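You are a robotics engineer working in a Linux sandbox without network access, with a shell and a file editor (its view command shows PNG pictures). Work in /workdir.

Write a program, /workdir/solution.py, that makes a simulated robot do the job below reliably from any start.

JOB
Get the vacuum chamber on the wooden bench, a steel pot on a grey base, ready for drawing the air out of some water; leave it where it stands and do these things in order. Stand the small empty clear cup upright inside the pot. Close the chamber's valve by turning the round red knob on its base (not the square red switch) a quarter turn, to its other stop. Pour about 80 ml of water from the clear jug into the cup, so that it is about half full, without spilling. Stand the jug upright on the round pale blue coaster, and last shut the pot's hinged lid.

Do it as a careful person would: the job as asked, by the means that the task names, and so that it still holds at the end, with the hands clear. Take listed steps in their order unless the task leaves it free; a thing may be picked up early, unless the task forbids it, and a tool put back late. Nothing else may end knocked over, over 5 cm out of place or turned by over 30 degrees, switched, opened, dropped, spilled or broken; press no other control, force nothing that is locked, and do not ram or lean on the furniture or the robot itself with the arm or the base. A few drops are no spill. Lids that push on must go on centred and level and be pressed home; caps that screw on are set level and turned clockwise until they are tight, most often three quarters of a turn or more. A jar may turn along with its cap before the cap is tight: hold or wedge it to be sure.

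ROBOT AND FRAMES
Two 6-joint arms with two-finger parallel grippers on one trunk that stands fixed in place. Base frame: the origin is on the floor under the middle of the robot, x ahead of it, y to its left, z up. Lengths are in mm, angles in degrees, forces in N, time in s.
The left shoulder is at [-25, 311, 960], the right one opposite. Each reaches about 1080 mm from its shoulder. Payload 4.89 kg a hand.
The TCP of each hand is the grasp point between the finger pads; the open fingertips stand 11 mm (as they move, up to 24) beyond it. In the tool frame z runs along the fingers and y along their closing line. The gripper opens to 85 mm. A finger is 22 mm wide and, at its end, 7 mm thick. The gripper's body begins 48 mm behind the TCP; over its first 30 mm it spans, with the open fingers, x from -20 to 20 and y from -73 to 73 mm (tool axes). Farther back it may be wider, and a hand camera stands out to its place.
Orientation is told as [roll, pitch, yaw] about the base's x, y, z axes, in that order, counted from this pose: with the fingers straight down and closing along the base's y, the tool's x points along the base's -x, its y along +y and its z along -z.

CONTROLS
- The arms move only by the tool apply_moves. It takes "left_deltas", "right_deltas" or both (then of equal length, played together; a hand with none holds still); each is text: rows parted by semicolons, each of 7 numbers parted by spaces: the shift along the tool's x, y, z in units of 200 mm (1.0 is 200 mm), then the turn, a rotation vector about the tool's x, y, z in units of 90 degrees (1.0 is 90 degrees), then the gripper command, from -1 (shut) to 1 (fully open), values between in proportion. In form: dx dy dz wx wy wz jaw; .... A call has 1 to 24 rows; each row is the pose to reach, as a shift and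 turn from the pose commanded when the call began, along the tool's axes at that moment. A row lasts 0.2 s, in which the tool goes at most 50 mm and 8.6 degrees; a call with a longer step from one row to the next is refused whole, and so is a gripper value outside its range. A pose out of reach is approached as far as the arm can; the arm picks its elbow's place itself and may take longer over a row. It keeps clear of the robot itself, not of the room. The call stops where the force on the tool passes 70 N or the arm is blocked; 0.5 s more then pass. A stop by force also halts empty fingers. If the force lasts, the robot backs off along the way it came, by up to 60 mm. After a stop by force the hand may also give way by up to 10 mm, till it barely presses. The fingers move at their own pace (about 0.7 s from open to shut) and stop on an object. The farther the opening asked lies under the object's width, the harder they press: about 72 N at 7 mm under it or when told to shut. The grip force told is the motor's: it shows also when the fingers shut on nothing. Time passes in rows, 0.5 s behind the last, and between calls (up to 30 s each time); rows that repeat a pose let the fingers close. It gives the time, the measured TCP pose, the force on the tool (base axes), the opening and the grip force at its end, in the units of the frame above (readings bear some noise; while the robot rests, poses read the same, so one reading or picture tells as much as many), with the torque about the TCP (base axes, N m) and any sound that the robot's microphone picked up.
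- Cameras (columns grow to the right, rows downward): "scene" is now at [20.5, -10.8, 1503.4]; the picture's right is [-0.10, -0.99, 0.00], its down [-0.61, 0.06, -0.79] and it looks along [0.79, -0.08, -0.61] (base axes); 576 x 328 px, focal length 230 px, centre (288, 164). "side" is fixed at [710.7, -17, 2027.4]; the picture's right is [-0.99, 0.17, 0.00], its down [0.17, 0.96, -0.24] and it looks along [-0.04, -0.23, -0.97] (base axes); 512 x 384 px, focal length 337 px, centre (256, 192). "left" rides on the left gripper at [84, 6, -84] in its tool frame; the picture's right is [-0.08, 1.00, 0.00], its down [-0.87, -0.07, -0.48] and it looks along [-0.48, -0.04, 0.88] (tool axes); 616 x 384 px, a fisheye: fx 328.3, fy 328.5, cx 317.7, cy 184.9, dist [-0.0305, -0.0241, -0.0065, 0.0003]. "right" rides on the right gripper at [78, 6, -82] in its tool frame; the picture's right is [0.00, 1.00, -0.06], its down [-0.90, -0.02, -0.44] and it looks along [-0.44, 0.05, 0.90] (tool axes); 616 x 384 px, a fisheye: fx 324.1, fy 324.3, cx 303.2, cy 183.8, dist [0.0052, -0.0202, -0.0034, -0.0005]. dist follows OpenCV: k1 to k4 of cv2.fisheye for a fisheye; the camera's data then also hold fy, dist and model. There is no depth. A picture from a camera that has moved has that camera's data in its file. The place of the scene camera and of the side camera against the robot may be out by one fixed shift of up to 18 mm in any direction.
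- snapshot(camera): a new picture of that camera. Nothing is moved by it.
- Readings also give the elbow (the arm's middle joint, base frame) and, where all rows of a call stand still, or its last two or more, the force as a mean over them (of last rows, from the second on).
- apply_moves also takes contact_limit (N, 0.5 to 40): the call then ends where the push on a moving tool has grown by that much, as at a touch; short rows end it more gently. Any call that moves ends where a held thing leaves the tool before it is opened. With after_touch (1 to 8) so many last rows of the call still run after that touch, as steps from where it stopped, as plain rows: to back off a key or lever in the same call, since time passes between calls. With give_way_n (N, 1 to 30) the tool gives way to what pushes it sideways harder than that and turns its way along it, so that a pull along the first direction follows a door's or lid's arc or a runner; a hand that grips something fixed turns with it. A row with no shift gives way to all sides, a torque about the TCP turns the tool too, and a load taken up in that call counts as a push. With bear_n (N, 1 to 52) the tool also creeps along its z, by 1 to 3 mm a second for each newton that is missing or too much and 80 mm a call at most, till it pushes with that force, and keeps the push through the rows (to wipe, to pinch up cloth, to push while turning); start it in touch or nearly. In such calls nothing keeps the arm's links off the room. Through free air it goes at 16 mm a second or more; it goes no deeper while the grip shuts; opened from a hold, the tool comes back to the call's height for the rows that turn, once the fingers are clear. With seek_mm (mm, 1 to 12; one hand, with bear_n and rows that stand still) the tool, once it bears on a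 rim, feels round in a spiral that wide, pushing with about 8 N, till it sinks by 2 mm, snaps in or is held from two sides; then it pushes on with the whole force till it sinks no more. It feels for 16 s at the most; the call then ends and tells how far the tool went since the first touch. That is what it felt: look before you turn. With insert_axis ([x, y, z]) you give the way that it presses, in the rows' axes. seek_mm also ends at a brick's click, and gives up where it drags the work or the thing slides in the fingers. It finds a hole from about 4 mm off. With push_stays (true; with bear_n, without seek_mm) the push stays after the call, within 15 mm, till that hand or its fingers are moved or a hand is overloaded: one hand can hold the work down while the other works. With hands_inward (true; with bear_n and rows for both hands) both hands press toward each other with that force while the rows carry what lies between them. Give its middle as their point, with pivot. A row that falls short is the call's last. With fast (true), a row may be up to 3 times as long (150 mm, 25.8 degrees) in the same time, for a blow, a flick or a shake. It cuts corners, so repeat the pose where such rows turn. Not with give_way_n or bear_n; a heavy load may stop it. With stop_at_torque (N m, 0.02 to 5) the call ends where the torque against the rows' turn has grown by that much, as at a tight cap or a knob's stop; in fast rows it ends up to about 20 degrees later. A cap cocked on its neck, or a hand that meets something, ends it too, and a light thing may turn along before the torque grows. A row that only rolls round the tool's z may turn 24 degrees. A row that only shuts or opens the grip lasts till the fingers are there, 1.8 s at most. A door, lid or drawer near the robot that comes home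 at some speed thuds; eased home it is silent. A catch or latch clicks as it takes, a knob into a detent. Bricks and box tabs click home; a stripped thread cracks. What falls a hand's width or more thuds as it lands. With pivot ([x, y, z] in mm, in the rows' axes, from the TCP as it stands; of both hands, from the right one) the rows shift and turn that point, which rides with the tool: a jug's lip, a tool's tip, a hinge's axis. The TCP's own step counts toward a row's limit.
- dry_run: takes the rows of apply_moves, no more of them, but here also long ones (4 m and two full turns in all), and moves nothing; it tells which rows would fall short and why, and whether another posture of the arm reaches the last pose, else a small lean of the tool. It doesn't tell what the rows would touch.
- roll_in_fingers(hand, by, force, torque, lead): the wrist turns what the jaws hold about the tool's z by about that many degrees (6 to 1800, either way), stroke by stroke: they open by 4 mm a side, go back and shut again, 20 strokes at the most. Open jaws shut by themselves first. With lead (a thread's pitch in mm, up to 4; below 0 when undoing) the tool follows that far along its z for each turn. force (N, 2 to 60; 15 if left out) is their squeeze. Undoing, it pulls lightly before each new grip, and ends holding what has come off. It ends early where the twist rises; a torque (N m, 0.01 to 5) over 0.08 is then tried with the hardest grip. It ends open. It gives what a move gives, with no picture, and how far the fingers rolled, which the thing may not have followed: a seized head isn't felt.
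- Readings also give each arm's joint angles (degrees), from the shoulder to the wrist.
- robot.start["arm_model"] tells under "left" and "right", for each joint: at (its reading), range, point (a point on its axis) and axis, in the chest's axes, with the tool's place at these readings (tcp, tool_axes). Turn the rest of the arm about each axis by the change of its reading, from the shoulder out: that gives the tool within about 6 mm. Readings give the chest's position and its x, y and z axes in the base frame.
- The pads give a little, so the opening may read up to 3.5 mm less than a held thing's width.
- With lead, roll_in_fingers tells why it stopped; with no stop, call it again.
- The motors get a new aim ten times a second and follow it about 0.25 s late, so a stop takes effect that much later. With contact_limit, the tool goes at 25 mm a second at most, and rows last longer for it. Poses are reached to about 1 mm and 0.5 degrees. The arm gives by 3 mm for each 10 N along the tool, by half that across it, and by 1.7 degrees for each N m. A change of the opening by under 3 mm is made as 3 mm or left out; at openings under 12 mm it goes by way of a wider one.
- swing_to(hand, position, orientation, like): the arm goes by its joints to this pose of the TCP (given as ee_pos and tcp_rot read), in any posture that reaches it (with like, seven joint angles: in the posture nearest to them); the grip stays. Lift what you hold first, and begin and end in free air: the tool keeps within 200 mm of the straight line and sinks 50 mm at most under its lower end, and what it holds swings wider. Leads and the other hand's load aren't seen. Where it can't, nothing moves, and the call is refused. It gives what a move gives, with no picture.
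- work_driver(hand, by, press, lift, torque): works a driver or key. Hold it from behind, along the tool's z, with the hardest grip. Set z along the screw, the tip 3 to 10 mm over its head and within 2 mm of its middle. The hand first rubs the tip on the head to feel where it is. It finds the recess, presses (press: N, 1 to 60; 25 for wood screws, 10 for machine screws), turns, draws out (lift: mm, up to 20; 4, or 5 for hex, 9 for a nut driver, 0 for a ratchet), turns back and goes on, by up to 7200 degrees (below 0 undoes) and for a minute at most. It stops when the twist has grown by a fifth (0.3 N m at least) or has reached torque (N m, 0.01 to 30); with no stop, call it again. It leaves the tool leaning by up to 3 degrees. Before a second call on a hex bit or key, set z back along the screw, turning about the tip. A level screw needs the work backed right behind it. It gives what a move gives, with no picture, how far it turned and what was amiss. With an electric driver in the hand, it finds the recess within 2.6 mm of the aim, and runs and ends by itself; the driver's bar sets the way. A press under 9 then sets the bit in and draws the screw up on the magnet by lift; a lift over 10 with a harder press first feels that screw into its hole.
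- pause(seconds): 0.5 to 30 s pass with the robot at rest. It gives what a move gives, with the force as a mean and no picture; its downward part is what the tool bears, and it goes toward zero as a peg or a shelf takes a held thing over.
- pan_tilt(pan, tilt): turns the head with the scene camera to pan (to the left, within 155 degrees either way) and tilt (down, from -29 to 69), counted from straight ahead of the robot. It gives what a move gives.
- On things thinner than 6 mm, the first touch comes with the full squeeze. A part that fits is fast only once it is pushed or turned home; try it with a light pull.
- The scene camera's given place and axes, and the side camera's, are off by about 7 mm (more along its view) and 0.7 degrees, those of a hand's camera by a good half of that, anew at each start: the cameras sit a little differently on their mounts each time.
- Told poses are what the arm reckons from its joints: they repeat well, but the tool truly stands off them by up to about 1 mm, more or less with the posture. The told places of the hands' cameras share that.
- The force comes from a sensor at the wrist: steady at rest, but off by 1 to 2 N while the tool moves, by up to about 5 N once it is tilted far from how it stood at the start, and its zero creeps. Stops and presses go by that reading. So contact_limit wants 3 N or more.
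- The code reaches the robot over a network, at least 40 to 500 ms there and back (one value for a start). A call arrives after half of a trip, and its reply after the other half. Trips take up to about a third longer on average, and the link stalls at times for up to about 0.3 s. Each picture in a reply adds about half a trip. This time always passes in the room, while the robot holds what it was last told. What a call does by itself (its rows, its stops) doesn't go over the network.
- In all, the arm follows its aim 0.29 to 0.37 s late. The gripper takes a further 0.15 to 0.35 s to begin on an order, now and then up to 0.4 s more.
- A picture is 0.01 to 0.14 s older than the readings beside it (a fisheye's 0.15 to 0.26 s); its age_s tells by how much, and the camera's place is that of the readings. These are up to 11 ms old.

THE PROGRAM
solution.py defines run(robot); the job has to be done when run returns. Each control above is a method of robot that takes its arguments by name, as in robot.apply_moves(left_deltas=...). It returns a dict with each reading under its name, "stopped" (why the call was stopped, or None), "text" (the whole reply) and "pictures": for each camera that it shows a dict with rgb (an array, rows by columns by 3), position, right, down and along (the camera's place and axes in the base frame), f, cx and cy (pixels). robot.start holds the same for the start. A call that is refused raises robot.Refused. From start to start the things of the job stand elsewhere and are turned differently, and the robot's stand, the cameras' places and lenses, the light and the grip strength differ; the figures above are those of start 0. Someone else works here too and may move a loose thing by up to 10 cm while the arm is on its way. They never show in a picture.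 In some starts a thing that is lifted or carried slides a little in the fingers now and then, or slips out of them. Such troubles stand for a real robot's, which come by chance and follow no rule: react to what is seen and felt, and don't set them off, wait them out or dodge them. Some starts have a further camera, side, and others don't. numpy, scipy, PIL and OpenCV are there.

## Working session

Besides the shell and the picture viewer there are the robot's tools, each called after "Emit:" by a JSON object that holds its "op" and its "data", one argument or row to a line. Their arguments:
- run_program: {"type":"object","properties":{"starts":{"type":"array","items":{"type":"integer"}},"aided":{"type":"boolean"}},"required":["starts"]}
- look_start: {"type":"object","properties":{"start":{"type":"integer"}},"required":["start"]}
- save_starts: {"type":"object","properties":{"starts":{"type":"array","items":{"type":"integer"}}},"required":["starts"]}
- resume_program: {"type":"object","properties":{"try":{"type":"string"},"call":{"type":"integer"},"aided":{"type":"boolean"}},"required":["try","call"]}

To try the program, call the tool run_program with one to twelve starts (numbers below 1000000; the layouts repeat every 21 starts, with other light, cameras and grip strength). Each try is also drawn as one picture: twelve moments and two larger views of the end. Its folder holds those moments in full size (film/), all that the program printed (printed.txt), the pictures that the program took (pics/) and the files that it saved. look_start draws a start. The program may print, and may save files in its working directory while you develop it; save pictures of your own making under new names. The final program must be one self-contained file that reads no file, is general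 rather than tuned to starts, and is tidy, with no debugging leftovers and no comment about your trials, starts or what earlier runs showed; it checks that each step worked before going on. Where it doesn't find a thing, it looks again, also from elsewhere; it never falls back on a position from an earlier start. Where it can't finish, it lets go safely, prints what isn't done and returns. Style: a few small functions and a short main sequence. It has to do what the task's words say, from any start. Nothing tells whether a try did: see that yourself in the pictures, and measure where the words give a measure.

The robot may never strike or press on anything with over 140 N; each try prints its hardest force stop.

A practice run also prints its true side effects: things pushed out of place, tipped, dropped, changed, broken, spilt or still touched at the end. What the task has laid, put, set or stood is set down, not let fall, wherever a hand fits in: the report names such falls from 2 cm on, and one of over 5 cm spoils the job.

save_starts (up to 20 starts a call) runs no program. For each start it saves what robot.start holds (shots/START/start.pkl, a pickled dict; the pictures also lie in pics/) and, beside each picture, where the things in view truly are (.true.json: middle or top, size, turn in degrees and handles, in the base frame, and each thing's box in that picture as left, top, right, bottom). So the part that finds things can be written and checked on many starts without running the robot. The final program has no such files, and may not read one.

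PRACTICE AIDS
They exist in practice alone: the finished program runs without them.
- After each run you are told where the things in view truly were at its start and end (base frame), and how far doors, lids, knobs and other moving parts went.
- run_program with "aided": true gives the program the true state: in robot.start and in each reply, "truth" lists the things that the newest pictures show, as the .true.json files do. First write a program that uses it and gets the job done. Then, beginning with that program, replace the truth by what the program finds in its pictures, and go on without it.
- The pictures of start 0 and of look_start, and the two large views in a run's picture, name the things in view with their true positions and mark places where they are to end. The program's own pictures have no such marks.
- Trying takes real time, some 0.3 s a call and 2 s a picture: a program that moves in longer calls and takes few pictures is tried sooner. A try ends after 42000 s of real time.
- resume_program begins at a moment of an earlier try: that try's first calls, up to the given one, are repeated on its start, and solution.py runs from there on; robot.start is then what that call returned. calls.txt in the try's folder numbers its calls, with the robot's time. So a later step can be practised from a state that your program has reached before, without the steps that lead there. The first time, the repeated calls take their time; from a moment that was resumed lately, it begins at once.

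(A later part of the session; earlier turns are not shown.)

```bash
cd /workdir && cat src/*.py > solution.py && awk 'length>120' solution.py | head; python3 -c "import solution" && wc -l solution.py && cat src/10_head.py src/20_arm.py
```

```text
1094 solution.py
"""Gets the vacuum chamber ready: cup into the pot, valve shut, water poured, jug on its coaster, lid shut.

Lengths are in mm and angles in degrees. A pose is a 4 x 4 matrix in the base frame. The frame of a thing
lies on the bench under its axis; its x points to the hinge (chamber) or to the spout (jug).
"""
from dataclasses import dataclass
from functools import partial
from itertools import product
from typing import Callable

import cv2
import numpy as np
from scipy.ndimage import maximum_filter
from scipy.optimize import least_squares
from scipy.spatial.distance import cdist
from scipy.spatial.transform import Rotation

# The things' shapes, each in its own frame.
POT_RADIUS, POT_TOP, POT_FLOOR = 78.0, 151.0, 56.0
KNOB, SWITCH = np.array([-120.0, -68.0, 25.0]), np.array([-122.0, 69.0, 21.0])
HINGE = np.array([90.0, 0.0, 157.0])
LID_EDGE, LID_HANDLE = np.array([-166.0, 0.0, 7.0]), np.array([-145.0, 0.0, 34.0])  # from the hinge, when shut
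CUP_TOP, JUG_TOP, COASTER_TOP, JUG_WIDTH = 70.0, 168.0, 8.0, 82.5
LIP = np.array([50.0, 0.0, JUG_TOP])
JUG_BALLS = [(0, 0, 56, 49), (0, 0, 92, 44), (6, 0, 136, 40), (-59, 0, 118, 30), (-56, 0, 72, 22)]

# How they are handled. The full jug would twist in a pinch on its handle, so the fingers go round its body: from
# above to move it, and with one finger through the handle's loop to pour. They only just fit, so they slide on from
# the side. A way in is a list of the TCP's distances from the jug's axis and its heights.
CUP_GRIP = 59.0  # the TCP's height on the cup
KNOB_HELD, KNOB_FREE = 16.0, 30.0  # the fingers' gaps
KNOB_TRAVEL = 96.0  # a quarter turn, and what the pads give
FROM_ABOVE, THROUGH_LOOP = [(30, 150), (0, 150)], [(80, 130), (-2, 117.5), (-2, 122.5)]
LIP_SHORT, POUR_LEAN = 8.0, 70.0
BESIDE = np.array([20.0, 220.0, 0.0])  # where the jug begins to tilt, in the chamber's frame
JUG_STANDS = list(product((20, -80), (210, 310, 410), [0]))  # where it may be moved to get it to hand
USUAL_BENCH = 800.0  # only aims the first close look, which measures the height
FAR, NEAR = 250, 130  # how far round its aim a first look and a closer one search
SEARCH_PLACES = [(-30, 320), (-30, 200), (-30, 520), (120, 320), (-30, -320), (-30, 720), (-30, -560)]

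# The right arm; the left one is its mirror image.
SHOULDER = np.array([60.0, -420.0, 960.0])
UPPER_ARM, FOREARM, WRIST_ASIDE, WRIST_LINK, TOOL_LENGTH = 425.0, 392.0, 134.0, 100.0, 242.0
ARM_RADII = [90] + [55] * 8 + [40] * 5 + [47, 42] + [55] * 4
JOINT_MIN, JOINT_MAX = np.array([-165, -80, 8, -60, 8, -172]), np.array([165, 105, 155, 268, 153, 172])

OPEN, NARROW, FINGERTIPS = 85.0, 14.0, 23.5
REST_JOINTS = np.array([-25.0, -22.0, 70.0, 48.0, 90.0, 0.0])
CAMERA, SIGHT = np.array([81.0, 6.0, -83.0]), np.array([-0.375, 0.0, 0.927])  # in the tool frame
PEEK = np.array([-18.0, 160.0, 191.0])  # from the camera past the held jug
HEAD_BALL = np.array([-10.0, 0.0, 1500.0, 110.0])

WANTED_ML, CLOSE_ML, ML_PER_DEGREE = 80.0, 5.0, 19.0
CARRY_TILT, DRY_TILT, LAST_TILT = 50.0, 61.0, 76.0

X, Y, Z = np.eye(3)
COMPASS = range(-180, 180, 15)
NO_BALLS = np.zeros((0, 4))
CHANCE = np.random.default_rng(0)


class Failed(Exception):
    """A step can't be finished."""


# ---------------------------------------------------------------- geometry

def unit(v):
    return v / np.linalg.norm(v, axis=-1, keepdims=True)


def shift(v):
    pose = np.eye(4)
    pose[:3, 3] = v
    return pose


def turn(axis, angle):
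    pose = np.eye(4)
    pose[:3, :3] = cv2.Rodrigues(axis * np.radians(angle))[0]
    return pose


def spot(frame, points):
    """Points of a frame, in the base frame."""
    return np.asarray(points) @ frame[:3, :3].T + frame[:3, 3]


def bearing(v):
    return np.degrees(np.arctan2(v[1], v[0]))


def wrapped(angle):
    return (angle + 180) % 360 - 180


def pointing(heading, lean):
    """The tool with its fingers leaning from straight down toward the heading, its camera behind them."""
    return turn(Z, heading) @ turn(Y, 180 - lean)


def between(a, b):
    return np.linalg.norm(a[..., :3, 3] - b[..., :3, 3], axis=-1)


def circle(radius, height, count=72):
    angle = np.linspace(0, 2 * np.pi, count, endpoint=False)
    return np.c_[radius * np.cos(angle), radius * np.sin(angle), np.full(count, height)]


def stepped(poses, stride, swivel):
    """The way through the poses, in even steps of at most stride (mm) and swivel (degrees)."""
    poses = np.array(poses)
    shifts = np.diff(poses[:, :3, 3], axis=0)
    turns = Rotation.from_matrix(poses[1:, :3, :3] @ poses[:-1, :3, :3].transpose(0, 2, 1)).as_rotvec()
    cost = np.maximum(np.linalg.norm(shifts, axis=1) / stride, np.linalg.norm(turns, axis=1) / np.radians(swivel))
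    total = np.r_[0, np.cumsum(cost + 1e-6)]
    at = np.interp(np.linspace(0, total[-1], int(np.ceil(total[-1])) + 1)[1:], total, np.arange(len(poses)))
    leg = np.minimum(at.astype(int), len(shifts) - 1)
    part, steps = (at - leg)[:, None], poses[leg]
    steps[:, :3, 3] += shifts[leg] * part
    steps[:, :3, :3] = Rotation.from_rotvec(turns[leg] * part).as_matrix() @ steps[:, :3, :3]
    return steps


# ---------------------------------------------------------------- reach and clearance

def joints_for(side, poses):
    """The joint angles that reach the poses with the elbow up. Out of reach, the elbow comes out straight."""
    tool_x, tool_z, tcp = (poses[:, :3, k] * [1, side, 1] for k in (0, 2, 3))
    wrist = tcp - TOOL_LENGTH * tool_z - SHOULDER
    far = np.maximum(np.hypot(wrist[:, 0], wrist[:, 1]), WRIST_ASIDE)
    pan = np.arctan2(wrist[:, 1], wrist[:, 0]) - np.arcsin(WRIST_ASIDE / far)
    ahead = np.c_[np.cos(pan), np.sin(pan), 0 * pan]
    aside = np.cross(Z, ahead)
    link = unit(np.cross(tool_z, aside))
    out, up = ((wrist - WRIST_LINK * link) * ahead).sum(1), (wrist - WRIST_LINK * link)[:, 2]
    elbow = np.arccos(np.clip((out ** 2 + up ** 2 - UPPER_ARM ** 2 - FOREARM ** 2) / (2 * UPPER_ARM * FOREARM), -1, 1))
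    lift = np.arctan2(out, up) - np.arctan2(FOREARM * np.sin(elbow), UPPER_ARM + FOREARM * np.cos(elbow))
    pitch = np.arctan2(link[:, 2], (link * ahead).sum(1))
    bend = np.arccos((tool_z * aside).sum(1))
    roll = np.arctan2((np.cross(tool_x, link) * tool_z).sum(1), -(tool_x * link).sum(1))
    return np.degrees(np.c_[pan, lift, elbow, lift + elbow + pitch, bend, roll])


def arm_at(side, joints):
    """The tool's poses at these joint angles, and the middles of balls that cover the arm up to the wrist."""
    pan, lift, elbow, nod, bend, roll = np.radians(joints).T
    ahead = np.c_[np.cos(pan), np.sin(pan), 0 * pan]
    aside = np.cross(Z, ahead)
    upper, fore = (np.sin(a)[:, None] * ahead + np.cos(a)[:, None] * Z for a in (lift, lift + elbow))
    wrist = Rotation.from_euler('ZYX', np.c_[pan, lift + elbow - nod, np.pi / 2 - bend])
    axes = (wrist * Rotation.from_rotvec(-roll[:, None] * Z)).as_matrix() * [-1, 1, -1]
    knee = SHOULDER + UPPER_ARM * upper
    corner = knee + FOREARM * fore + WRIST_ASIDE * aside
    middle = corner + WRIST_LINK * wrist.apply(X)
    balls = [SHOULDER + WRIST_ASIDE * aside + k * upper for k in np.linspace(0, UPPER_ARM, 7)]
    balls += [knee + k * fore for k in np.linspace(0, FOREARM, 7)]
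    balls += [knee + (FOREARM + 30) * fore, knee + FOREARM * fore - 20 * aside]
    balls += [corner - 65 * aside, corner - 15 * wrist.apply(X), (corner + middle) / 2, middle - 15 * axes[:, :, 2]]
    poses = np.tile(np.eye(4), (len(pan), 1, 1))
    poses[:, :3, :3], poses[:, :3, 3] = axes, middle + TOOL_LENGTH * axes[:, :, 2]
    mirror = np.diag([1, side, 1, 1])
    return mirror @ poses @ mirror, np.stack(balls, 1) * [1, side, 1]


def hand_balls(gap):
    """Balls (x, y, z, radius) in the tool frame that cover the gripper and its camera."""
    links = [(gap / 2 + 4, 6, 8), (gap / 2 + 4, -12, 11), (gap / 2 + 18, -36, 15), (gap / 4 + 32, -66, 21)]
    fingers = [(0, way * y, z, radius) for way in (-1, 1) for y, z, radius in links]
    body = [(0, 0, -64, 22)] + [(0, 0, z, 40) for z in (-110, -145, -180, -215)]
    return np.array(fingers + body + [(90, 6, -97, 24), (60, 3, -112, 12), (-48, 0, -120, 28)], float)


def moved_balls(frame, balls):
    return np.c_[spot(frame, balls[:, :3]), balls[:, 3]]


def robot_balls(side, joints, gap, load=NO_BALLS):
    """For each set of joint angles, balls that cover the arm, the hand and its load."""
    poses, arm = arm_at(side, joints)
    riding = np.r_[hand_balls(gap), load]
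    return np.concatenate([np.insert(arm, 3, ARM_RADII, axis=2), [moved_balls(pose, riding) for pose in poses]], axis=1)


def block(frame, top, length=0.0, width=0.0, radius=0.0, hollow=False):
    """An upright block with rounded corners, as a function that gives points' distances from it."""
    def distance(points):
        local = (points - frame[:3, 3]) @ frame[:3, :3]
        over = np.abs(local[..., :2]) - [length / 2, width / 2]
        flat = np.linalg.norm(np.maximum(over, 0), axis=-1) + np.minimum(over.max(-1), 0) - radius
        flat, high = np.abs(flat) - 2 if hollow else flat, local[..., 2] - top
        return np.hypot(np.maximum(flat, 0), np.maximum(high, 0)) + np.minimum(np.maximum(flat, high), 0)
    return distance


def cluster(balls):
    """A set of balls, as a function that gives points' distances from it."""
    balls = balls.reshape(-1, 4)
    return lambda points: (cdist(points.reshape(-1, 3), balls[:, :3]) - balls[:, 3]).min(1).reshape(points.shape[:-1])


def strain(side, way, obstacles, gap, load=NO_BALLS, slack=0):
    """Grows as the way nears the joints' limits and the obstacles; infinite where it passes them."""
    joints = joints_for(side, np.r_[way[:1], stepped([way[0], *way], 30, 15)])
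    margins = np.minimum(joints - JOINT_MIN, JOINT_MAX - joints).min(0)
    if margins.min() < -slack or np.abs(np.diff(joints, axis=0)).max() > 90:
        return np.inf
    balls = robot_balls(side, joints, gap, load)
    hand, arm = balls[:, len(ARM_RADII):, None], balls[:, None, :14]
    from_arm = np.linalg.norm(hand[..., :3] - arm[..., :3], axis=-1) - hand[..., 3] - arm[..., 3]
    from_obstacles = [(distance(balls[..., :3]) - balls[..., 3]).min() for distance in obstacles]
    margins = np.r_[margins, from_arm.min(), from_obstacles]
    return np.exp(-margins / 10).sum() if margins.min() > -slack else np.inf


def ranked(cost, *choices):
    """The combinations of the choices that can be done, the cheapest first. Near ties fall anew at each try."""
    costs = {option: cost(*option) + CHANCE.uniform(0, 0.1) for option in product(*choices)}
    return sorted((option for option in costs if costs[option] < np.inf), key=costs.get)


def first(options, what):
    for option in options:
        return option
    raise Failed(f'no way to {what}')


def routes(side, start, goal, obstacles, gap, slack=0):
    """Ways from pose to pose by the joints, with the arm drawn up or aside at either end. The easiest come first."""
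    ends = joints_for(side, np.array([start, goal]))
    drawn_up = (REST_JOINTS - ends)[:, 1:3] @ [[0, 1, 0, 1, 0, 0], [0, 0, 1, 1, 0, 0]]

    def way(*detours):
        stops = [end + share * up - [aside, 0, 0, 0, 0, 0] for end, up, (share, aside) in zip(ends, drawn_up, detours)]
        stops = [ends[0], *stops, ends[1]]
        return arm_at(side, np.concatenate([np.linspace(a, b, 12) for a, b in zip(stops, stops[1:])]))[0]

    def cost(*detours):
        return strain(side, way(*detours), obstacles, gap, slack=slack) + np.sum(detours, axis=0) @ [0.01, 0.0005]

    detours = [(0, 0), (0.2, 0), (0.45, 0), (0.7, 0), (1, 0), (0, 20), (0.3, 20)]
    return (way(*option) for option in ranked(cost, detours, detours))
```

```bash
cd /workdir && cat src/50_steps.py
```

```text
# ---------------------------------------------------------------- the steps

def spot_chamber(bench):
    """Finds the chamber roughly with the head's camera."""
    picture = bench.robot.snapshot(camera='scene')['pictures']['scene']
    for pan, tilt in [(0, 45), (30, 45), (-30, 45), (0, 62), (60, 45), (-60, 45), (0, 30)]:
        bench.chamber = find_chamber(picture)
        if bench.chamber is not None:
            return
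        bench.robot.pan_tilt(pan=pan, tilt=tilt)
        picture = bench.robot.snapshot(camera='scene')['pictures']['scene']
    raise Failed('the chamber is nowhere to be seen')


def touch_rim(bench):
    """The height of the bench, by a light touch on the pot's rim."""
    def pose(heading, height):
        return bench.chamber @ shift([-POT_RADIUS, 0, POT_TOP + FINGERTIPS + height]) @ pointing(heading, 0)

    def cost(hand, heading):
        return strain(hand.side, [pose(heading, 70), pose(heading, 0)], bench.obstacles(hand), NARROW)

    hand, heading = first(ranked(cost, bench.hands, (0, 15, -15)), "touch the pot's rim")
    hand.gap = NARROW
    bench.travel(hand, pose(heading, 70))
    hand.move(pose(heading, 14), stride=12)
    if not hand.move(pose(heading, -12), stride=1.2, contact_limit=4):
        raise Failed("the pot's rim is not felt")
    height = hand.pose[2, 3] - FINGERTIPS - POT_TOP
    hand.move(pose(heading, 70), stride=20)
    return height


def measure_chamber(bench):
    """Sees the pot's rim with each hand turned several ways, and touches it. That gives its place and how far each
    hand's camera sits from where it is told to be."""
    def solve():
        middle, *errors = np.linalg.lstsq(np.vstack(rows), np.concatenate(seen), rcond=None)[0].reshape(3, 3)
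        bench.chamber = shift(middle - bench.chamber[:3, 3]) @ bench.chamber
        bench.hands[0].camera_error, bench.hands[1].camera_error = errors

    rows, seen = [np.eye(9)[3:] / 10], [np.zeros(6)]
    for hand, roll in product(bench.hands, (-110, 0, 110)):
        rim, hand.camera_error = spot(bench.chamber, POT_TOP * Z), np.zeros(3)
        outward = bearing(rim - SHOULDER * [1, hand.side, 1])
        views = bench.views([hand], rim, [220, 270], (25, 55), outward + np.arange(-30, 31, 15), [roll])
        chamber = find_rim(bench.look(*views[0]), bench.chamber) if views else None
        if chamber is not None:
            bench.chamber = chamber
            rows.append(np.hstack([np.eye(3)] + [hand.pose[:3, :3] * (hand is which) for which in bench.hands]))
            seen.append(chamber[:3, 3])
    if len(seen) < 5:
        raise Failed("the pot's rim is not seen well enough")
    solve()
    rows.append(5 * np.eye(9)[2])
    seen.append([5 * touch_rim(bench)])
    solve()


def survey(bench):
    spot_chamber(bench)
    measure_chamber(bench)
    bench.locate(bench.jug)


def follow_chamber(bench):
    """Looks at the pot's rim again, in case the chamber has been shifted along the bench."""
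    if bench.chamber is None:
        return
    for view in bench.views(bench.hands, spot(bench.chamber, POT_TOP * Z), [270], (0, 40))[:1]:
        seen = find_rim(bench.look(*view), bench.chamber)
        moved = np.zeros(3) if seen is None else (seen - bench.chamber)[:3, 3]
        if np.hypot(*moved[:2]) > 5 > abs(moved[2]):
            bench.chamber = shift(moved * [1, 1, 0]) @ bench.chamber


def see_cup_in_pot(bench):
    if bench.sight(bench.cup, bench.chamber @ shift(POT_FLOOR * Z), 40, slant=25) is None:
        raise Failed('the cup is not seen upright in the pot')


def cup_way(bench, grip, swing):
    """The cup's frames from its stand to the pot's floor, with the knuckles in the middle of the pot."""
    here, there = bench.cup.frame, bench.chamber @ turn(Z, swing) @ shift(34 * grip[:3, 2] * [1, 1, 0])
    down = [shift(height * Z) @ there for height in (190, POT_FLOOR + 18, POT_FLOOR)]
    return np.array([here, shift(190 * Z) @ here, *down])


def plan_cup(bench):
    """A hand, its way in, and how far it swings the cup. The fingers lean no more than the arm's reach asks."""
    def way_in(heading, lean):
        grip = shift(CUP_GRIP * Z) @ pointing(heading, lean)
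        return np.array([*(shift(abs(lean) / 2 * Z) @ grip @ shift(-back * Z) for back in (100, 42)), grip])

    def cost(hand, heading, lean, swing):
        way, obstacles = way_in(heading, lean), bench.obstacles(hand, but=cup)
        return (strain(hand.side, cup.frame @ way, obstacles, OPEN) + abs(lean) / 25 + abs(swing) / 900
                + strain(hand.side, cup_way(bench, way[-1], swing) @ way[-1], obstacles, cup.release_gap,
                         moved_balls(np.linalg.inv(way[-1]), cup.balls)))

    cup = bench.cup
    options = ranked(cost, bench.hands, COMPASS, (0, 12, -12, 22, -22, 32, 38, 44), (0, 45, -45, 90, -90))
    hand, heading, lean, swing = first(options, 'bring the cup into the pot')
    return hand, way_in(heading, lean), swing


def stand_cup(bench):
    """Brings the cup into the pot, unless it is there already, and sees that it stands upright in it."""
    cup = bench.cup
    if cup.frame is None or np.hypot(*(cup.frame - bench.chamber)[:2, 3]) > POT_RADIUS:
        bench.locate(cup)
        hand, way_in, swing = bench.take(cup, lambda: plan_cup(bench))
        frames = cup_way(bench, way_in[-1], swing)
        hand.carry(frames[1:3])
        hand.carry(frames[3:4], contact_limit=9)
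        hand.set_down(frames[4])
    see_cup_in_pot(bench)


def knob_pose(bench, lean, middle, twist=0, back=0):
    """The tool on the knob, or drawn back from it. Its strokes twist it either way from the middle angle."""
    axle = bench.chamber @ shift(KNOB - 10 * X)
    return axle @ turn(X, middle + twist) @ pointing(0, lean) @ shift(-(16 + back) * Z)


def reach_knob(bench):
    """Brings a hand's open fingers round the knob. Gives that hand, and its poses by twist and distance."""
    def cost(hand, lean, middle):
        way = [knob_pose(bench, lean, middle, *station) for station in [(0, 90), (0, 0), (20, 0), (-20, 0)]]
        return strain(hand.side, way, bench.obstacles(hand), KNOB_FREE) + abs(lean - 30) / 200 + abs(middle) / 50

    hand, *aim = first(ranked(cost, bench.hands, (15, 20, 25, 30, 35, 40, 50), (0, 10, -10)), 'reach the knob')
    pose = partial(knob_pose, bench, *aim)
    bench.travel(hand, pose(back=90))
    for back in (90, 60, 120):
        hand.move(pose(back=back))
        chamber = find_knob(hand.picture(), bench.chamber)
        if chamber is not None:
            break
    else:
        raise Failed('the knob is not seen')
    bench.chamber, hand.gap = chamber, KNOB_FREE
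    hand.move(pose(back=30), stride=15)
    if hand.move(pose(), stride=4, contact_limit=7):
        raise Failed('the fingers met something on their way to the knob')
    return hand, pose


def twist_knob(bench, hand, pose):
    """Makes one stroke, and tells whether the knob went stiff early in it."""
    hand.move(pose(0), pose(10), pose(20))
    hand.set_gap(KNOB_HELD)
    if hand.reading('grasp_force') < 26:
        hand.set_gap(KNOB_HELD - 3.5)
    if not hand.holds():
        raise Failed('the fingers missed the knob')
    start = hand.pose
    stiff = hand.move(*map(pose, range(15, -21, -5)), swivel=2.1, stop_at_torque=0.25)
    turned = np.degrees(np.arccos(np.clip(start[:3, 1] @ hand.pose[:3, 1], -1, 1)))
    bench.knob_turned += turned
    return stiff and turned < 20


def close_valve(bench):
    """Turns the knob anticlockwise until its stop is felt, and rests it against the stop with a lighter grip."""
    hand, pose = reach_knob(bench)
    for _ in range(10):
        if twist_knob(bench, hand, pose) and bench.knob_turned > KNOB_TRAVEL:
            break
        hand.set_gap(KNOB_FREE)
    else:
        raise Failed("the knob's stop is not felt")
    axle = bench.chamber @ shift(KNOB)
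    hand.set_gap(hand.gap + 3)
    hand.move(axle @ turn(X, -5) @ np.linalg.inv(axle) @ hand.pose, swivel=1)
    hand.set_gap(KNOB_FREE)
    hand.move(hand.pose @ shift(-40 * Z), pose(back=90), stride=25)


def jug_way_in(stations, heading, lean):
    """The tool's poses in the jug's frame, from two looks at its rim to the grip."""
    looking = pointing(0, min(lean, 15))
    views = [shift(JUG_TOP * Z) @ looking @ shift(-CAMERA - 190 * SIGHT), shift([-35, 0, JUG_TOP + 30]) @ looking]
    return turn(Z, heading) @ (views + [shift([-far, 0, high]) @ pointing(0, lean) for far, high in stations])


def grip_strain(bench, hand, way_in, stand):
    """The strain of gripping or leaving the jug at a stand, where it also has to be clear of the resting arm."""
    balls = moved_balls(stand, bench.jug.balls)
    crowding = np.exp((balls[:, 3] - hand.at_rest(balls[:, :3])).max() / 10)
    return crowding + strain(hand.side, stand @ way_in, bench.obstacles(hand, but=bench.jug), OPEN)


def jug_strain(bench, hand, way_in, frames):
    """The strain of gripping the jug where the frames begin, and of carrying it through them."""
    gripping = grip_strain(bench, hand, way_in, frames[0])
    if gripping == np.inf:
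        return gripping
    obstacles, load = bench.obstacles(hand, but=bench.jug), moved_balls(np.linalg.inv(way_in[-1]), bench.jug.balls)
    length = between(frames[1:] @ way_in[2], frames[:-1] @ way_in[2]).sum()
    return gripping + strain(hand.side, frames @ way_in[-1], obstacles, OPEN, load) + length / 1500


def tilted_jug(bench, heading, tilt):
    """The jug with its lip over the cup, as low as the pot's rim allows."""
    frame = bench.cup.frame @ turn(Z, heading) @ shift(-LIP_SHORT * X)
    to_rim = POT_RADIUS + (frame - bench.chamber)[:3, 3] @ frame[:3, 0]
    height = POT_TOP - POT_FLOOR + 28 + to_rim / np.tan(np.radians(tilt))
    return frame @ shift(height * Z) @ turn(Y, tilt) @ shift(-LIP)


def peeking_jug(bench, grip, heading):
    """The tilted jug, raised and rolled so that the camera of the hand that holds it sees past it into the cup."""
    side = np.sign(grip[1, 2])
    aim = turn(Z, heading + 15 * side) @ turn(Y, CARRY_TILT) @ turn(Z, -22 * side)
    return bench.cup.frame @ shift(45 * Z) @ aim @ shift(-spot(grip, CAMERA + PEEK * [1, -side, 1]))


def low_way(stand, goal, angle):
    """The jug's frames from its stand to the goal's place, while it turns by the angle."""
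    offset = (goal - stand)[:3, 3]
    return np.array([shift(offset * part) @ stand @ turn(Z, angle * part) for part in np.linspace(0, 1, 13)])


def jug_way(bench, stand, entry, heading):
    """The jug's frames from a stand to the pot. It goes low and upright to the chamber's side, comes in tilted with
    its spout at the entry angle, and swings round the cup to the heading."""
    stand_here = np.linalg.inv(bench.chamber) @ stand
    beside = bench.chamber @ shift(BESIDE * [1, np.sign(stand_here[1, 3]), 1])
    low = shift(30 * Z) @ low_way(stand, beside, wrapped(entry - bearing(stand_here[:, 0])))
    high = shift(40 * Z) @ [tilted_jug(bench, swing, CARRY_TILT) for swing in np.linspace(entry, heading, 7)]
    aside = (spot(low[-1], 85 * Z) - spot(high[0], 85 * Z)) * [1, 1, 0]
    return np.array([stand, shift(14 * Z) @ stand, *low, shift(aside) @ high[0], *high, shift(-40 * Z) @ high[-1]])


def way_from_pot(bench, hand, way_in, course):
    """The jug's frames from the pot onto the coaster, or back to its stand if the grip doesn't allow that."""
    def frames(facing):
        return jug_way(bench, bench.coaster.frame @ shift(COASTER_TOP * Z) @ turn(Z, facing), *course)

    options = ranked(lambda facing: jug_strain(bench, hand, way_in, frames(facing)), range(0, 360, 10))
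    return (frames(*options[0]) if options else jug_way(bench, bench.jug.frame, *course))[::-1]


def pour_plans(bench, stand):
    """Each plan is a hand, its way in, and the jug's course: its entry angle and its heading."""
    def course(heading, late):
        return heading - late * wrapped(heading + bearing(bench.chamber[:, 0]) - bearing(stand[:, 0])), heading

    def cost(grip, heading, late):
        hand, way_in = grips[grip]
        frames = [*jug_way(bench, stand, *course(heading, late)), peeking_jug(bench, way_in[-1], heading),
                  *[tilted_jug(bench, heading, tilt) for tilt in np.linspace(CARRY_TILT, LAST_TILT, 4)]]
        return jug_strain(bench, hand, way_in, np.array(frames))

    grips = [(hand, jug_way_in(THROUGH_LOOP, side, POUR_LEAN)) for hand in bench.hands for side in (90, -90)]
    grips = [grip for grip in grips if grip_strain(bench, *grip, stand) < np.inf]
    for grip, heading, late in ranked(cost, range(len(grips)), range(-110, 111, 10), (0, 0.5, 1)):
        yield *grips[grip], course(heading, late)


def moving_plans(bench, place, angles):
    """Each plan is a hand, its way in from above, and the jug's frames to the place, turning by one of the angles."""
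    def frames(angle):
        way = low_way(bench.jug.frame, place, angle)
        return np.array([way[0], *shift(19 * Z) @ way, way[-1]])

    def cost(hand, heading, lean, angle):
        way_in, way = jug_way_in(FROM_ABOVE, heading, lean), frames(angle)
        return jug_strain(bench, hand, way_in, way) + grip_strain(bench, hand, way_in, way[-1]) + abs(lean) / 50

    for hand, heading, lean, angle in ranked(cost, bench.hands, (0, 20, -20, 180, 150, -150), (0, 15, -15), angles):
        yield hand, jug_way_in(FROM_ABOVE, heading, lean), frames(angle)


def turning_plans(bench):
    """Plans that turn the jug, on the spot if that will do, so that a hand can take it for pouring."""
    jug = bench.jug.frame
    places = [low_way(jug, bench.chamber @ shift(stand), 0)[-1] for stand in JUG_STANDS]
    places = sorted((place for place in places if between(place, bench.coaster.frame) > 105), key=partial(between, jug))
    for place, leeway, angle in product([jug, *places], (12, 5), sorted(range(-180, 181, 10), key=abs)):
        if all(any(pour_plans(bench, place @ turn(Z, angle + error))) for error in (0, -leeway, leeway)):
            yield from moving_plans(bench, place, [angle])


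def move_jug(bench, plans):
    """Moves the upright jug just over the bench, feeling after each stretch that the hand still bears it."""
    hand, _, frames = bench.take(bench.jug, lambda: first(plans(), 'move the jug'))
    frames, unloaded = bench.jug.frame @ np.linalg.inv(frames[0]) @ frames, hand.reading('force')[2]
    for stretch in np.array_split(frames[1:-1], 7):
        hand.carry(stretch)
        if unloaded - hand.reading('force')[2] < bench.jug.weight / 3:
            raise Failed('the jug has slid down in the fingers')
    hand.set_down(frames[-1])
    bench.locate(bench.jug)


def check_jug(hand, play):
    """The fingers come closer together as the round jug gets out toward their tips."""
    if hand.reading('finger_gap') < JUG_WIDTH - play:
        raise Failed('the jug sits too far out in the fingers')


def fill_cup(bench, hand, heading):
    """Tips the jug a little farther each time and looks into the cup in between, until the cup holds enough."""
    def missing():
        hand.move(peeking_jug(bench, hand.grip, heading) @ hand.grip, stride=7, swivel=3)
        picture = hand.picture()
        hand.move(tilted_jug(bench, heading, CARRY_TILT) @ hand.grip, stride=7, swivel=3)
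        return WANTED_ML - water_in_cup(picture, bench.cup.frame)

    def tip(start, end):
        hand.move(*[tilted_jug(bench, heading, angle) @ hand.grip for angle in np.linspace(start, end, 5)], swivel=1.5)

    tilt = bench.dry_tilt
    while (lack := missing()) > CLOSE_ML:
        check_jug(hand, play=3.5)
        tilt += np.clip(lack / ML_PER_DEGREE, 0.4, 2.5)
        if tilt > LAST_TILT + 8:
            raise Failed(f'{lack:.0f} ml are still missing with the jug tipped all the way')
        bench.dry_tilt = tilt - 4
        tip(CARRY_TILT, tilt)
        bench.robot.pause(seconds=2.5)
        tip(tilt, CARRY_TILT)
    bench.filled = True
    print(f'The cup holds about {WANTED_ML - lack:.0f} ml.')


def pour_water(bench):
    """Fills the cup half, and brings the jug to the coaster in the same grip."""
    jug = bench.jug
    if bench.filled:
        return
    for thing in (bench.coaster, jug):
        bench.locate(thing)
    if not any(pour_plans(bench, jug.frame)):
        move_jug(bench, lambda: turning_plans(bench))
    see_cup_in_pot(bench)
    hand, way_in, course = bench.take(jug, lambda: first(pour_plans(bench, jug.frame), 'pour from the jug'))
    there, back = jug_way(bench, jug.frame, *course), way_from_pot(bench, hand, way_in, course)
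    check_jug(hand, play=1.8)
    hand.carry(there[1:])
    fill_cup(bench, hand, heading=course[1])
    hand.carry(back[1:-1])
    hand.set_down(back[-1])


def stand_jug(bench):
    """Sees that the jug stands on the coaster, and sets it there if it doesn't."""
    def goal():
        return bench.coaster.frame @ shift(COASTER_TOP * Z)

    bench.locate(bench.jug)
    for _ in range(3):
        if between(bench.jug.frame, goal()) < 14 and bench.jug.frame[2, 3] > goal()[2, 3] - 4:
            return
        bench.sight(bench.coaster, bench.coaster.frame, NEAR)
        move_jug(bench, lambda: moving_plans(bench, goal(), range(-90, 91, 30)))
    raise Failed('the jug does not stay on the coaster')


def shut_lid(bench):
    """Hooks the fingertips behind the lid's top edge, leads it down, and presses it home by its handle."""
    def arc(heading, lean, on_lid, on_tool, openings):
        places = [spot(shift(HINGE) @ turn(Y, opening), on_lid) for opening in openings]
        return [bench.chamber @ shift(place) @ pointing(heading, lean) @ shift(-np.array(on_tool)) for place in places]

    def leading(*aim):
        way = arc(*aim, LID_EDGE, [11, 0, FINGERTIPS], range(106, 9, -6))
        return [shift(45 * Z) @ way[0], *way, way[-1] @ shift(-55 * Z)]

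    def cost(hand, heading, lean):
        obstacles = bench.obstacles(hand, but='lid')
        return strain(hand.side, leading(heading, lean), obstacles, NARROW) + abs(heading) / 50 + lean / 100

    hand, *aim = first(ranked(cost, bench.hands, (0, 15, -15, 30, -30), (25, 35, 45)), 'reach the lid')
    above, behind, *down = leading(*aim)
    over, shut, beyond = arc(*aim, LID_HANDLE, [0, 0, 28.5], (16, 0, -9))
    hand.gap = NARROW
    bench.travel(hand, above)
    if hand.move(behind, stride=5, contact_limit=6):
        raise Failed('the fingers met something on their way behind the lid')
    hand.move(*down, over, stride=10)
    for force in (8, 20, 40):
        if hand.move(shut, beyond, stride=2.5, contact_limit=force) and (hand.pose - shut)[2, 3] < 5:
            return
    raise Failed('the lid is not felt lying on the rim')


def attempt(bench, step, recovery=(), tries=4):
    """Does a step. After a mishap it goes through the recovery and begins anew. Tells whether the step was done."""
    for failures in range(tries):
        try:
            for action in [*recovery, step] if failures else [step]:
                action(bench)
            return True
        except (Failed, bench.robot.Refused) as mishap:
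            print(f'{step.__name__}: {mishap}')
    return False


def run(robot):
    bench = Bench(robot)
    steps = [survey, stand_cup, close_valve, pour_water, stand_jug, shut_lid]
    while steps and attempt(bench, steps[0], recovery=[Bench.clear_hands, follow_chamber]):
        steps.pop(0)
    attempt(bench, Bench.clear_hands)
    print('Not done: ' + ', '.join(step.__name__.replace('_', ' ') for step in steps) if steps else 'All done.')
```

```bash
cd /workdir && cat src/30_sight.py
```

```text
# ---------------------------------------------------------------- sight

def lens(picture, angle):
    """How far from the picture's centre, in focal lengths, a ray at this angle to the camera's axis falls."""
    if picture.get('model') == 'fisheye':
        return angle * np.polyval([*picture['dist'][::-1], 1], angle ** 2)
    return np.tan(angle)


def project(picture, points):
    x, y, z = ((points - picture['position']) @ picture[axis] for axis in ('right', 'down', 'along'))
    aside = np.hypot(x, y) + 1e-9
    scale = lens(picture, np.minimum(np.arctan2(aside, z), 1.35)) / aside
    return np.stack([picture['cx'] - 0.5 + picture['f'] * x * scale,
                     picture['cy'] - 0.5 + picture.get('fy', picture['f']) * y * scale], -1)


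def on_plane(picture, pixels, height):
    """Where the pixels' rays meet the level plane at this height."""
    flat = (pixels + 0.5 - [picture['cx'], picture['cy']]) / [picture['f'], picture.get('fy', picture['f'])]
    angles, aside = np.linspace(0, 1.3, 400), np.linalg.norm(flat, axis=-1, keepdims=True) + 1e-9
    slope = np.tan(np.interp(aside, lens(picture, angles), angles)) / aside
    rays = flat * slope @ np.array([picture['right'], picture['down']]) + picture['along']
    return picture['position'] + rays * (height - picture['position'][2]) / rays[..., 2:]


def colours(picture, pixels):
    """The logarithms of red, green and blue at a grid of pixels; NaN outside the picture."""
    if 'log' not in picture:
        picture['log'] = cv2.GaussianBlur(np.log(picture['rgb'] + np.float32(12)), (0, 0), 0.6)
    return cv2.remap(picture['log'], np.float32(pixels), None, cv2.INTER_LINEAR, borderValue=[np.nan] * 3)


@dataclass
class Outline:
    """A level loop on a thing, and how it shows: at which offsets outward of it a tone is high and low."""
    points: np.ndarray
    tone: tuple
    clear: float
    high: tuple
    low: tuple

    def distance(self, picture, frame):
        return np.linalg.norm(spot(frame, self.points[0] * Z) - picture['position'])

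    def contrast(self, tone_at):
        high, low = ([tone_at(offset) for offset in offsets] for offsets in (self.high, self.low))
        return np.nan_to_num(np.min(high, axis=0) - np.max(low, axis=0)) / self.clear

    def across(self, picture, frame, offsets):
        """The loop's pixels, their outward directions, and the contrast at these offsets from each of them."""
        def tone_at(more):
            return colours(picture, pixels[:, None] + (offsets + more)[:, None] * outward[:, None]) @ self.tone

        pixels = project(picture, spot(frame, self.points))
        zoom = max(1, 200 / self.distance(picture, frame))
        outward = unit(np.roll(pixels, -1, 0) - np.roll(pixels, 1, 0))[:, ::-1] * [-zoom, zoom]
        return pixels, outward, self.contrast(tone_at)

    def match(self, picture, frame, play=0.4):
        """How well the picture shows each point of the loop at this frame: 1 at best."""
        return np.clip(self.across(picture, frame, np.linspace(-play, play, 5))[2].max(1), -0.3, 1)

    def candidates(self, picture, frame, reach, count=9):
        """The frames within reach, on the same level, where the picture is most like the loop's round part."""
        def tone_at(more):
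            i, j = np.rint(margin + way * (radius / cell + more)).astype(int)
            return plan[i:i + size, j:j + size]

        radius = np.median(np.hypot(*self.points[:, :2].T))
        cell = 1.2 * self.distance(picture, frame) / picture['f']
        margin, size = int(radius / cell) + 8, 2 * int(reach / cell) + 1
        ticks = (np.arange(size + 2 * margin) - size // 2 - margin) * cell
        grid = np.stack(np.meshgrid(ticks, ticks, self.points[:1, 2], indexing='ij'), -1)[:, :, 0]
        plan, score = colours(picture, project(picture, spot(frame, grid))) @ np.float32(self.tone), 0
        for way in circle(1, 0, 48)[:, :2]:
            score += np.clip(self.contrast(tone_at), -0.5, 1.2)
        peaks = np.argwhere((score == maximum_filter(score, 21)) & (score > 0))
        peaks = sorted(peaks, key=lambda peak: -score[tuple(peak)])[:count]
        return [frame @ shift([*(peak - size // 2) * cell, 0]) for peak in peaks]

    def fit(self, picture, frame, leeway, spans=(10, 6, 4, 2)):
        """Moves the frame until the loop lies on its picture. leeway: its likely shifts and turns, by its own axes."""
        def moved(change):
            return frame @ shift(middle + change[:3] * leeway[:3]) @ turn(change[3:] * leeway[3:], 1) @ shift(-middle)

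        def misfit(change):
            drift = project(picture, spot(moved(change), self.points)) - pixels
            off = (drift * outward).sum(1) / (outward ** 2).sum(1)
            return np.r_[(off - offsets[contrast.argmax(1)]) * np.clip(contrast.max(1), 0, 1), change]

        middle, change = self.points[0] * Z, np.zeros(6)
        for span in spans:
            offsets = np.linspace(-span, span, 41)
            pixels, outward, contrast = self.across(picture, moved(change), offsets)
            change = least_squares(misfit, change, loss='cauchy', f_scale=span / 4).x
        return moved(change)

    def roughness(self, picture, frame):
        """How much the colour changes from place to place inside the loop."""
        rings = [self.points[::4] * [part, part, 1] for part in (0.36, 0.54, 0.72, 0.87)]
        inside = colours(picture, project(picture, spot(frame, rings)))
        return np.nan_to_num(np.abs(inside - np.roll(inside, 1, axis=1)).max(-1), nan=0.3).mean()

    def find(self, picture, frame, reach, leeway, angles=(0,), needed=0.55, roughest=np.inf):
        """The frame near this one at which the loop shows best, if it shows well enough anywhere."""
        def match(frame):
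            return self.match(picture, frame).mean() * (self.roughness(picture, frame) < roughest)

        frames = [self.fit(picture, max((place @ turn(Z, angle) for angle in angles),
                                        key=lambda turned: self.match(picture, turned, 2).mean()), leeway)
                  for place in (self.candidates(picture, frame, reach) if reach else [frame])]
        return max((frame for frame in frames if match(frame) > needed), key=match, default=None)


SPOUT = 11.2 * np.exp(-(np.fft.fftfreq(72, 1 / 360) / 19.5) ** 2)
POT_RIM = Outline(circle(76.3, 149.6), (0, 1, 0), 0.25, high=(1.6,), low=(-1.6,))
CUP_RIM = Outline(circle(33.2, CUP_TOP), (-0.2, 0, 1), 0.12, high=(-1.6,), low=(1.6, 3.5))
JUG_RIM = Outline(circle(39 + SPOUT, JUG_TOP + 1), (0.5, 0.5, 0), 0.15, high=(-3, 3), low=(0,))
COASTER_EDGE = Outline(circle(45.4, COASTER_TOP), (-0.5, 0, 1), 0.2, high=(-4, -1.6), low=(1.6, 4))


def red_spots(picture, height):
    """The middles of the red patches in the picture, taken to lie at this height, and the patches' widths."""
    redness = cv2.GaussianBlur(np.log(picture['rgb'] + 25.0) @ [1, -1.7, 0.7], (0, 0), 0.8)
    _, _, sizes, middles = cv2.connectedComponentsWithStats(np.uint8(redness > np.median(redness) + 0.22))
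    places = on_plane(picture, middles[1:], height)
    return zip(places, np.sqrt(sizes[1:, 4]) * np.linalg.norm(places - picture['position'], axis=1) / picture['f'])


def find_chamber(picture):
    """Looks for two red spots, as far apart as knob and switch, with a pale gauge between and a grey body behind."""
    def likeness(frame):
        gauge, base, rim, bench = colours(picture, project(picture, spot(frame, [
            circle(4, 25, 12) - 112 * X, circle(88, 50, 12), circle(55, POT_TOP, 12),
            np.linspace([-150, -100, 0], [-150, 100, 0], 12)])))
        greyer = (np.median(bench, axis=0) - np.r_[base, rim]) @ [1, 0, -1]
        return np.nan_to_num(np.clip(greyer / 0.25, 0, 1).mean() * np.clip((gauge.mean() - base.mean()) / 0.1, 0.5, 1))

    spots = [place for place, width in red_spots(picture, USUAL_BENCH + KNOB[2]) if 6 < width < 40]
    frames = [shift(knob) @ turn(Z, bearing(switch - knob) - bearing(SWITCH - KNOB)) @ shift(-KNOB)
              for knob, switch in product(spots, spots) if 118 < np.linalg.norm(switch - knob) < 156]
    return max((frame for frame in frames if likeness(frame) > 0.75), key=likeness, default=None)


def find_knob(picture, chamber):
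    """The chamber's frame, turned so that the knob lies where it is seen."""
    patch = KNOB + 4.3 * X
    for place, width in red_spots(picture, chamber[2, 3] + KNOB[2]):
        turned = chamber @ turn(Z, bearing(spot(np.linalg.inv(chamber), place)) - bearing(patch))
        if 14 < width < 30 and np.linalg.norm(spot(turned, patch) - place) < 7 and turned[:, 0] @ chamber[:, 0] > 0.97:
            return turned
    return None


def find_rim(picture, chamber):
    for height in (0, 12, -12, 25, -25):
        frame = POT_RIM.find(picture, chamber @ shift(height * Z), 90, [30, 30, 30, 0, 0, 0], needed=0.8)
        if frame is not None:
            return frame
    return None


def find_cup(picture, frame, reach):
    """The clear cup looks plain inside. From afar a faint match will do, since a closer look has to bear it out."""
    needed, roughest = {FAR: (0.5, 0.085), NEAR: (0.7, 0.085)}.get(reach, (0.6, 0.15))
    return CUP_RIM.find(picture, frame, reach, [20, 20, 0, 0, 0, 0], needed=needed, roughest=roughest)


def find_coaster(picture, frame, reach):
    return COASTER_EDGE.find(picture, frame, reach, [20, 20, 0, 0, 0, 0], roughest=0.07)


def find_jug(picture, frame, reach):
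    """From near by, the spout must be seen as well, as it tells where the handle is."""
    if not reach:
        return JUG_RIM.find(picture, frame, 0, [3, 3, 1, 0, 0, 0.5], needed=0.45)
    frame = JUG_RIM.find(picture, frame, reach, [20, 20, 3, 0, 0, 20], range(0, 360, 10))
    if frame is None or reach > NEAR or JUG_RIM.match(picture, frame)[SPOUT > 3].mean() > 0.75:
        return frame
    return None


def water_in_cup(picture, cup):
    """The millilitres in the cup, by the height at which the water's blue-green edge lies on its far wall."""
    def contrast(radius, level):
        edge = Outline(circle(radius - 0.8, level), (-1, 0.6, 0.4), 0.05, high=(0,), low=(4,))
        return edge.across(picture, cup, np.zeros(1))[2][far_wall].mean()

    cup = CUP_RIM.fit(picture, cup, [5, 5, 0, 0, 0, 0], spans=(5, 3, 2))
    if CUP_RIM.match(picture, cup).mean() < 0.5:
        raise Failed('the cup is not seen under the jug')
    far_wall = circle(1, 0) @ cup[:3, :3].T @ unit((cup[:3, 3] - picture['position']) * [1, 1, 0]) > 0.5
    levels = np.arange(1.5, 68, 0.5)
    radii = np.interp(levels, [1.5, CUP_TOP], [23.4, 30.8])
    contrasts = list(map(contrast, radii, levels))
    return np.pi * (radii[:np.argmax(contrasts)] ** 2).sum() * 0.5 / 1000 if max(contrasts) > 0.55 else 0.0
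```

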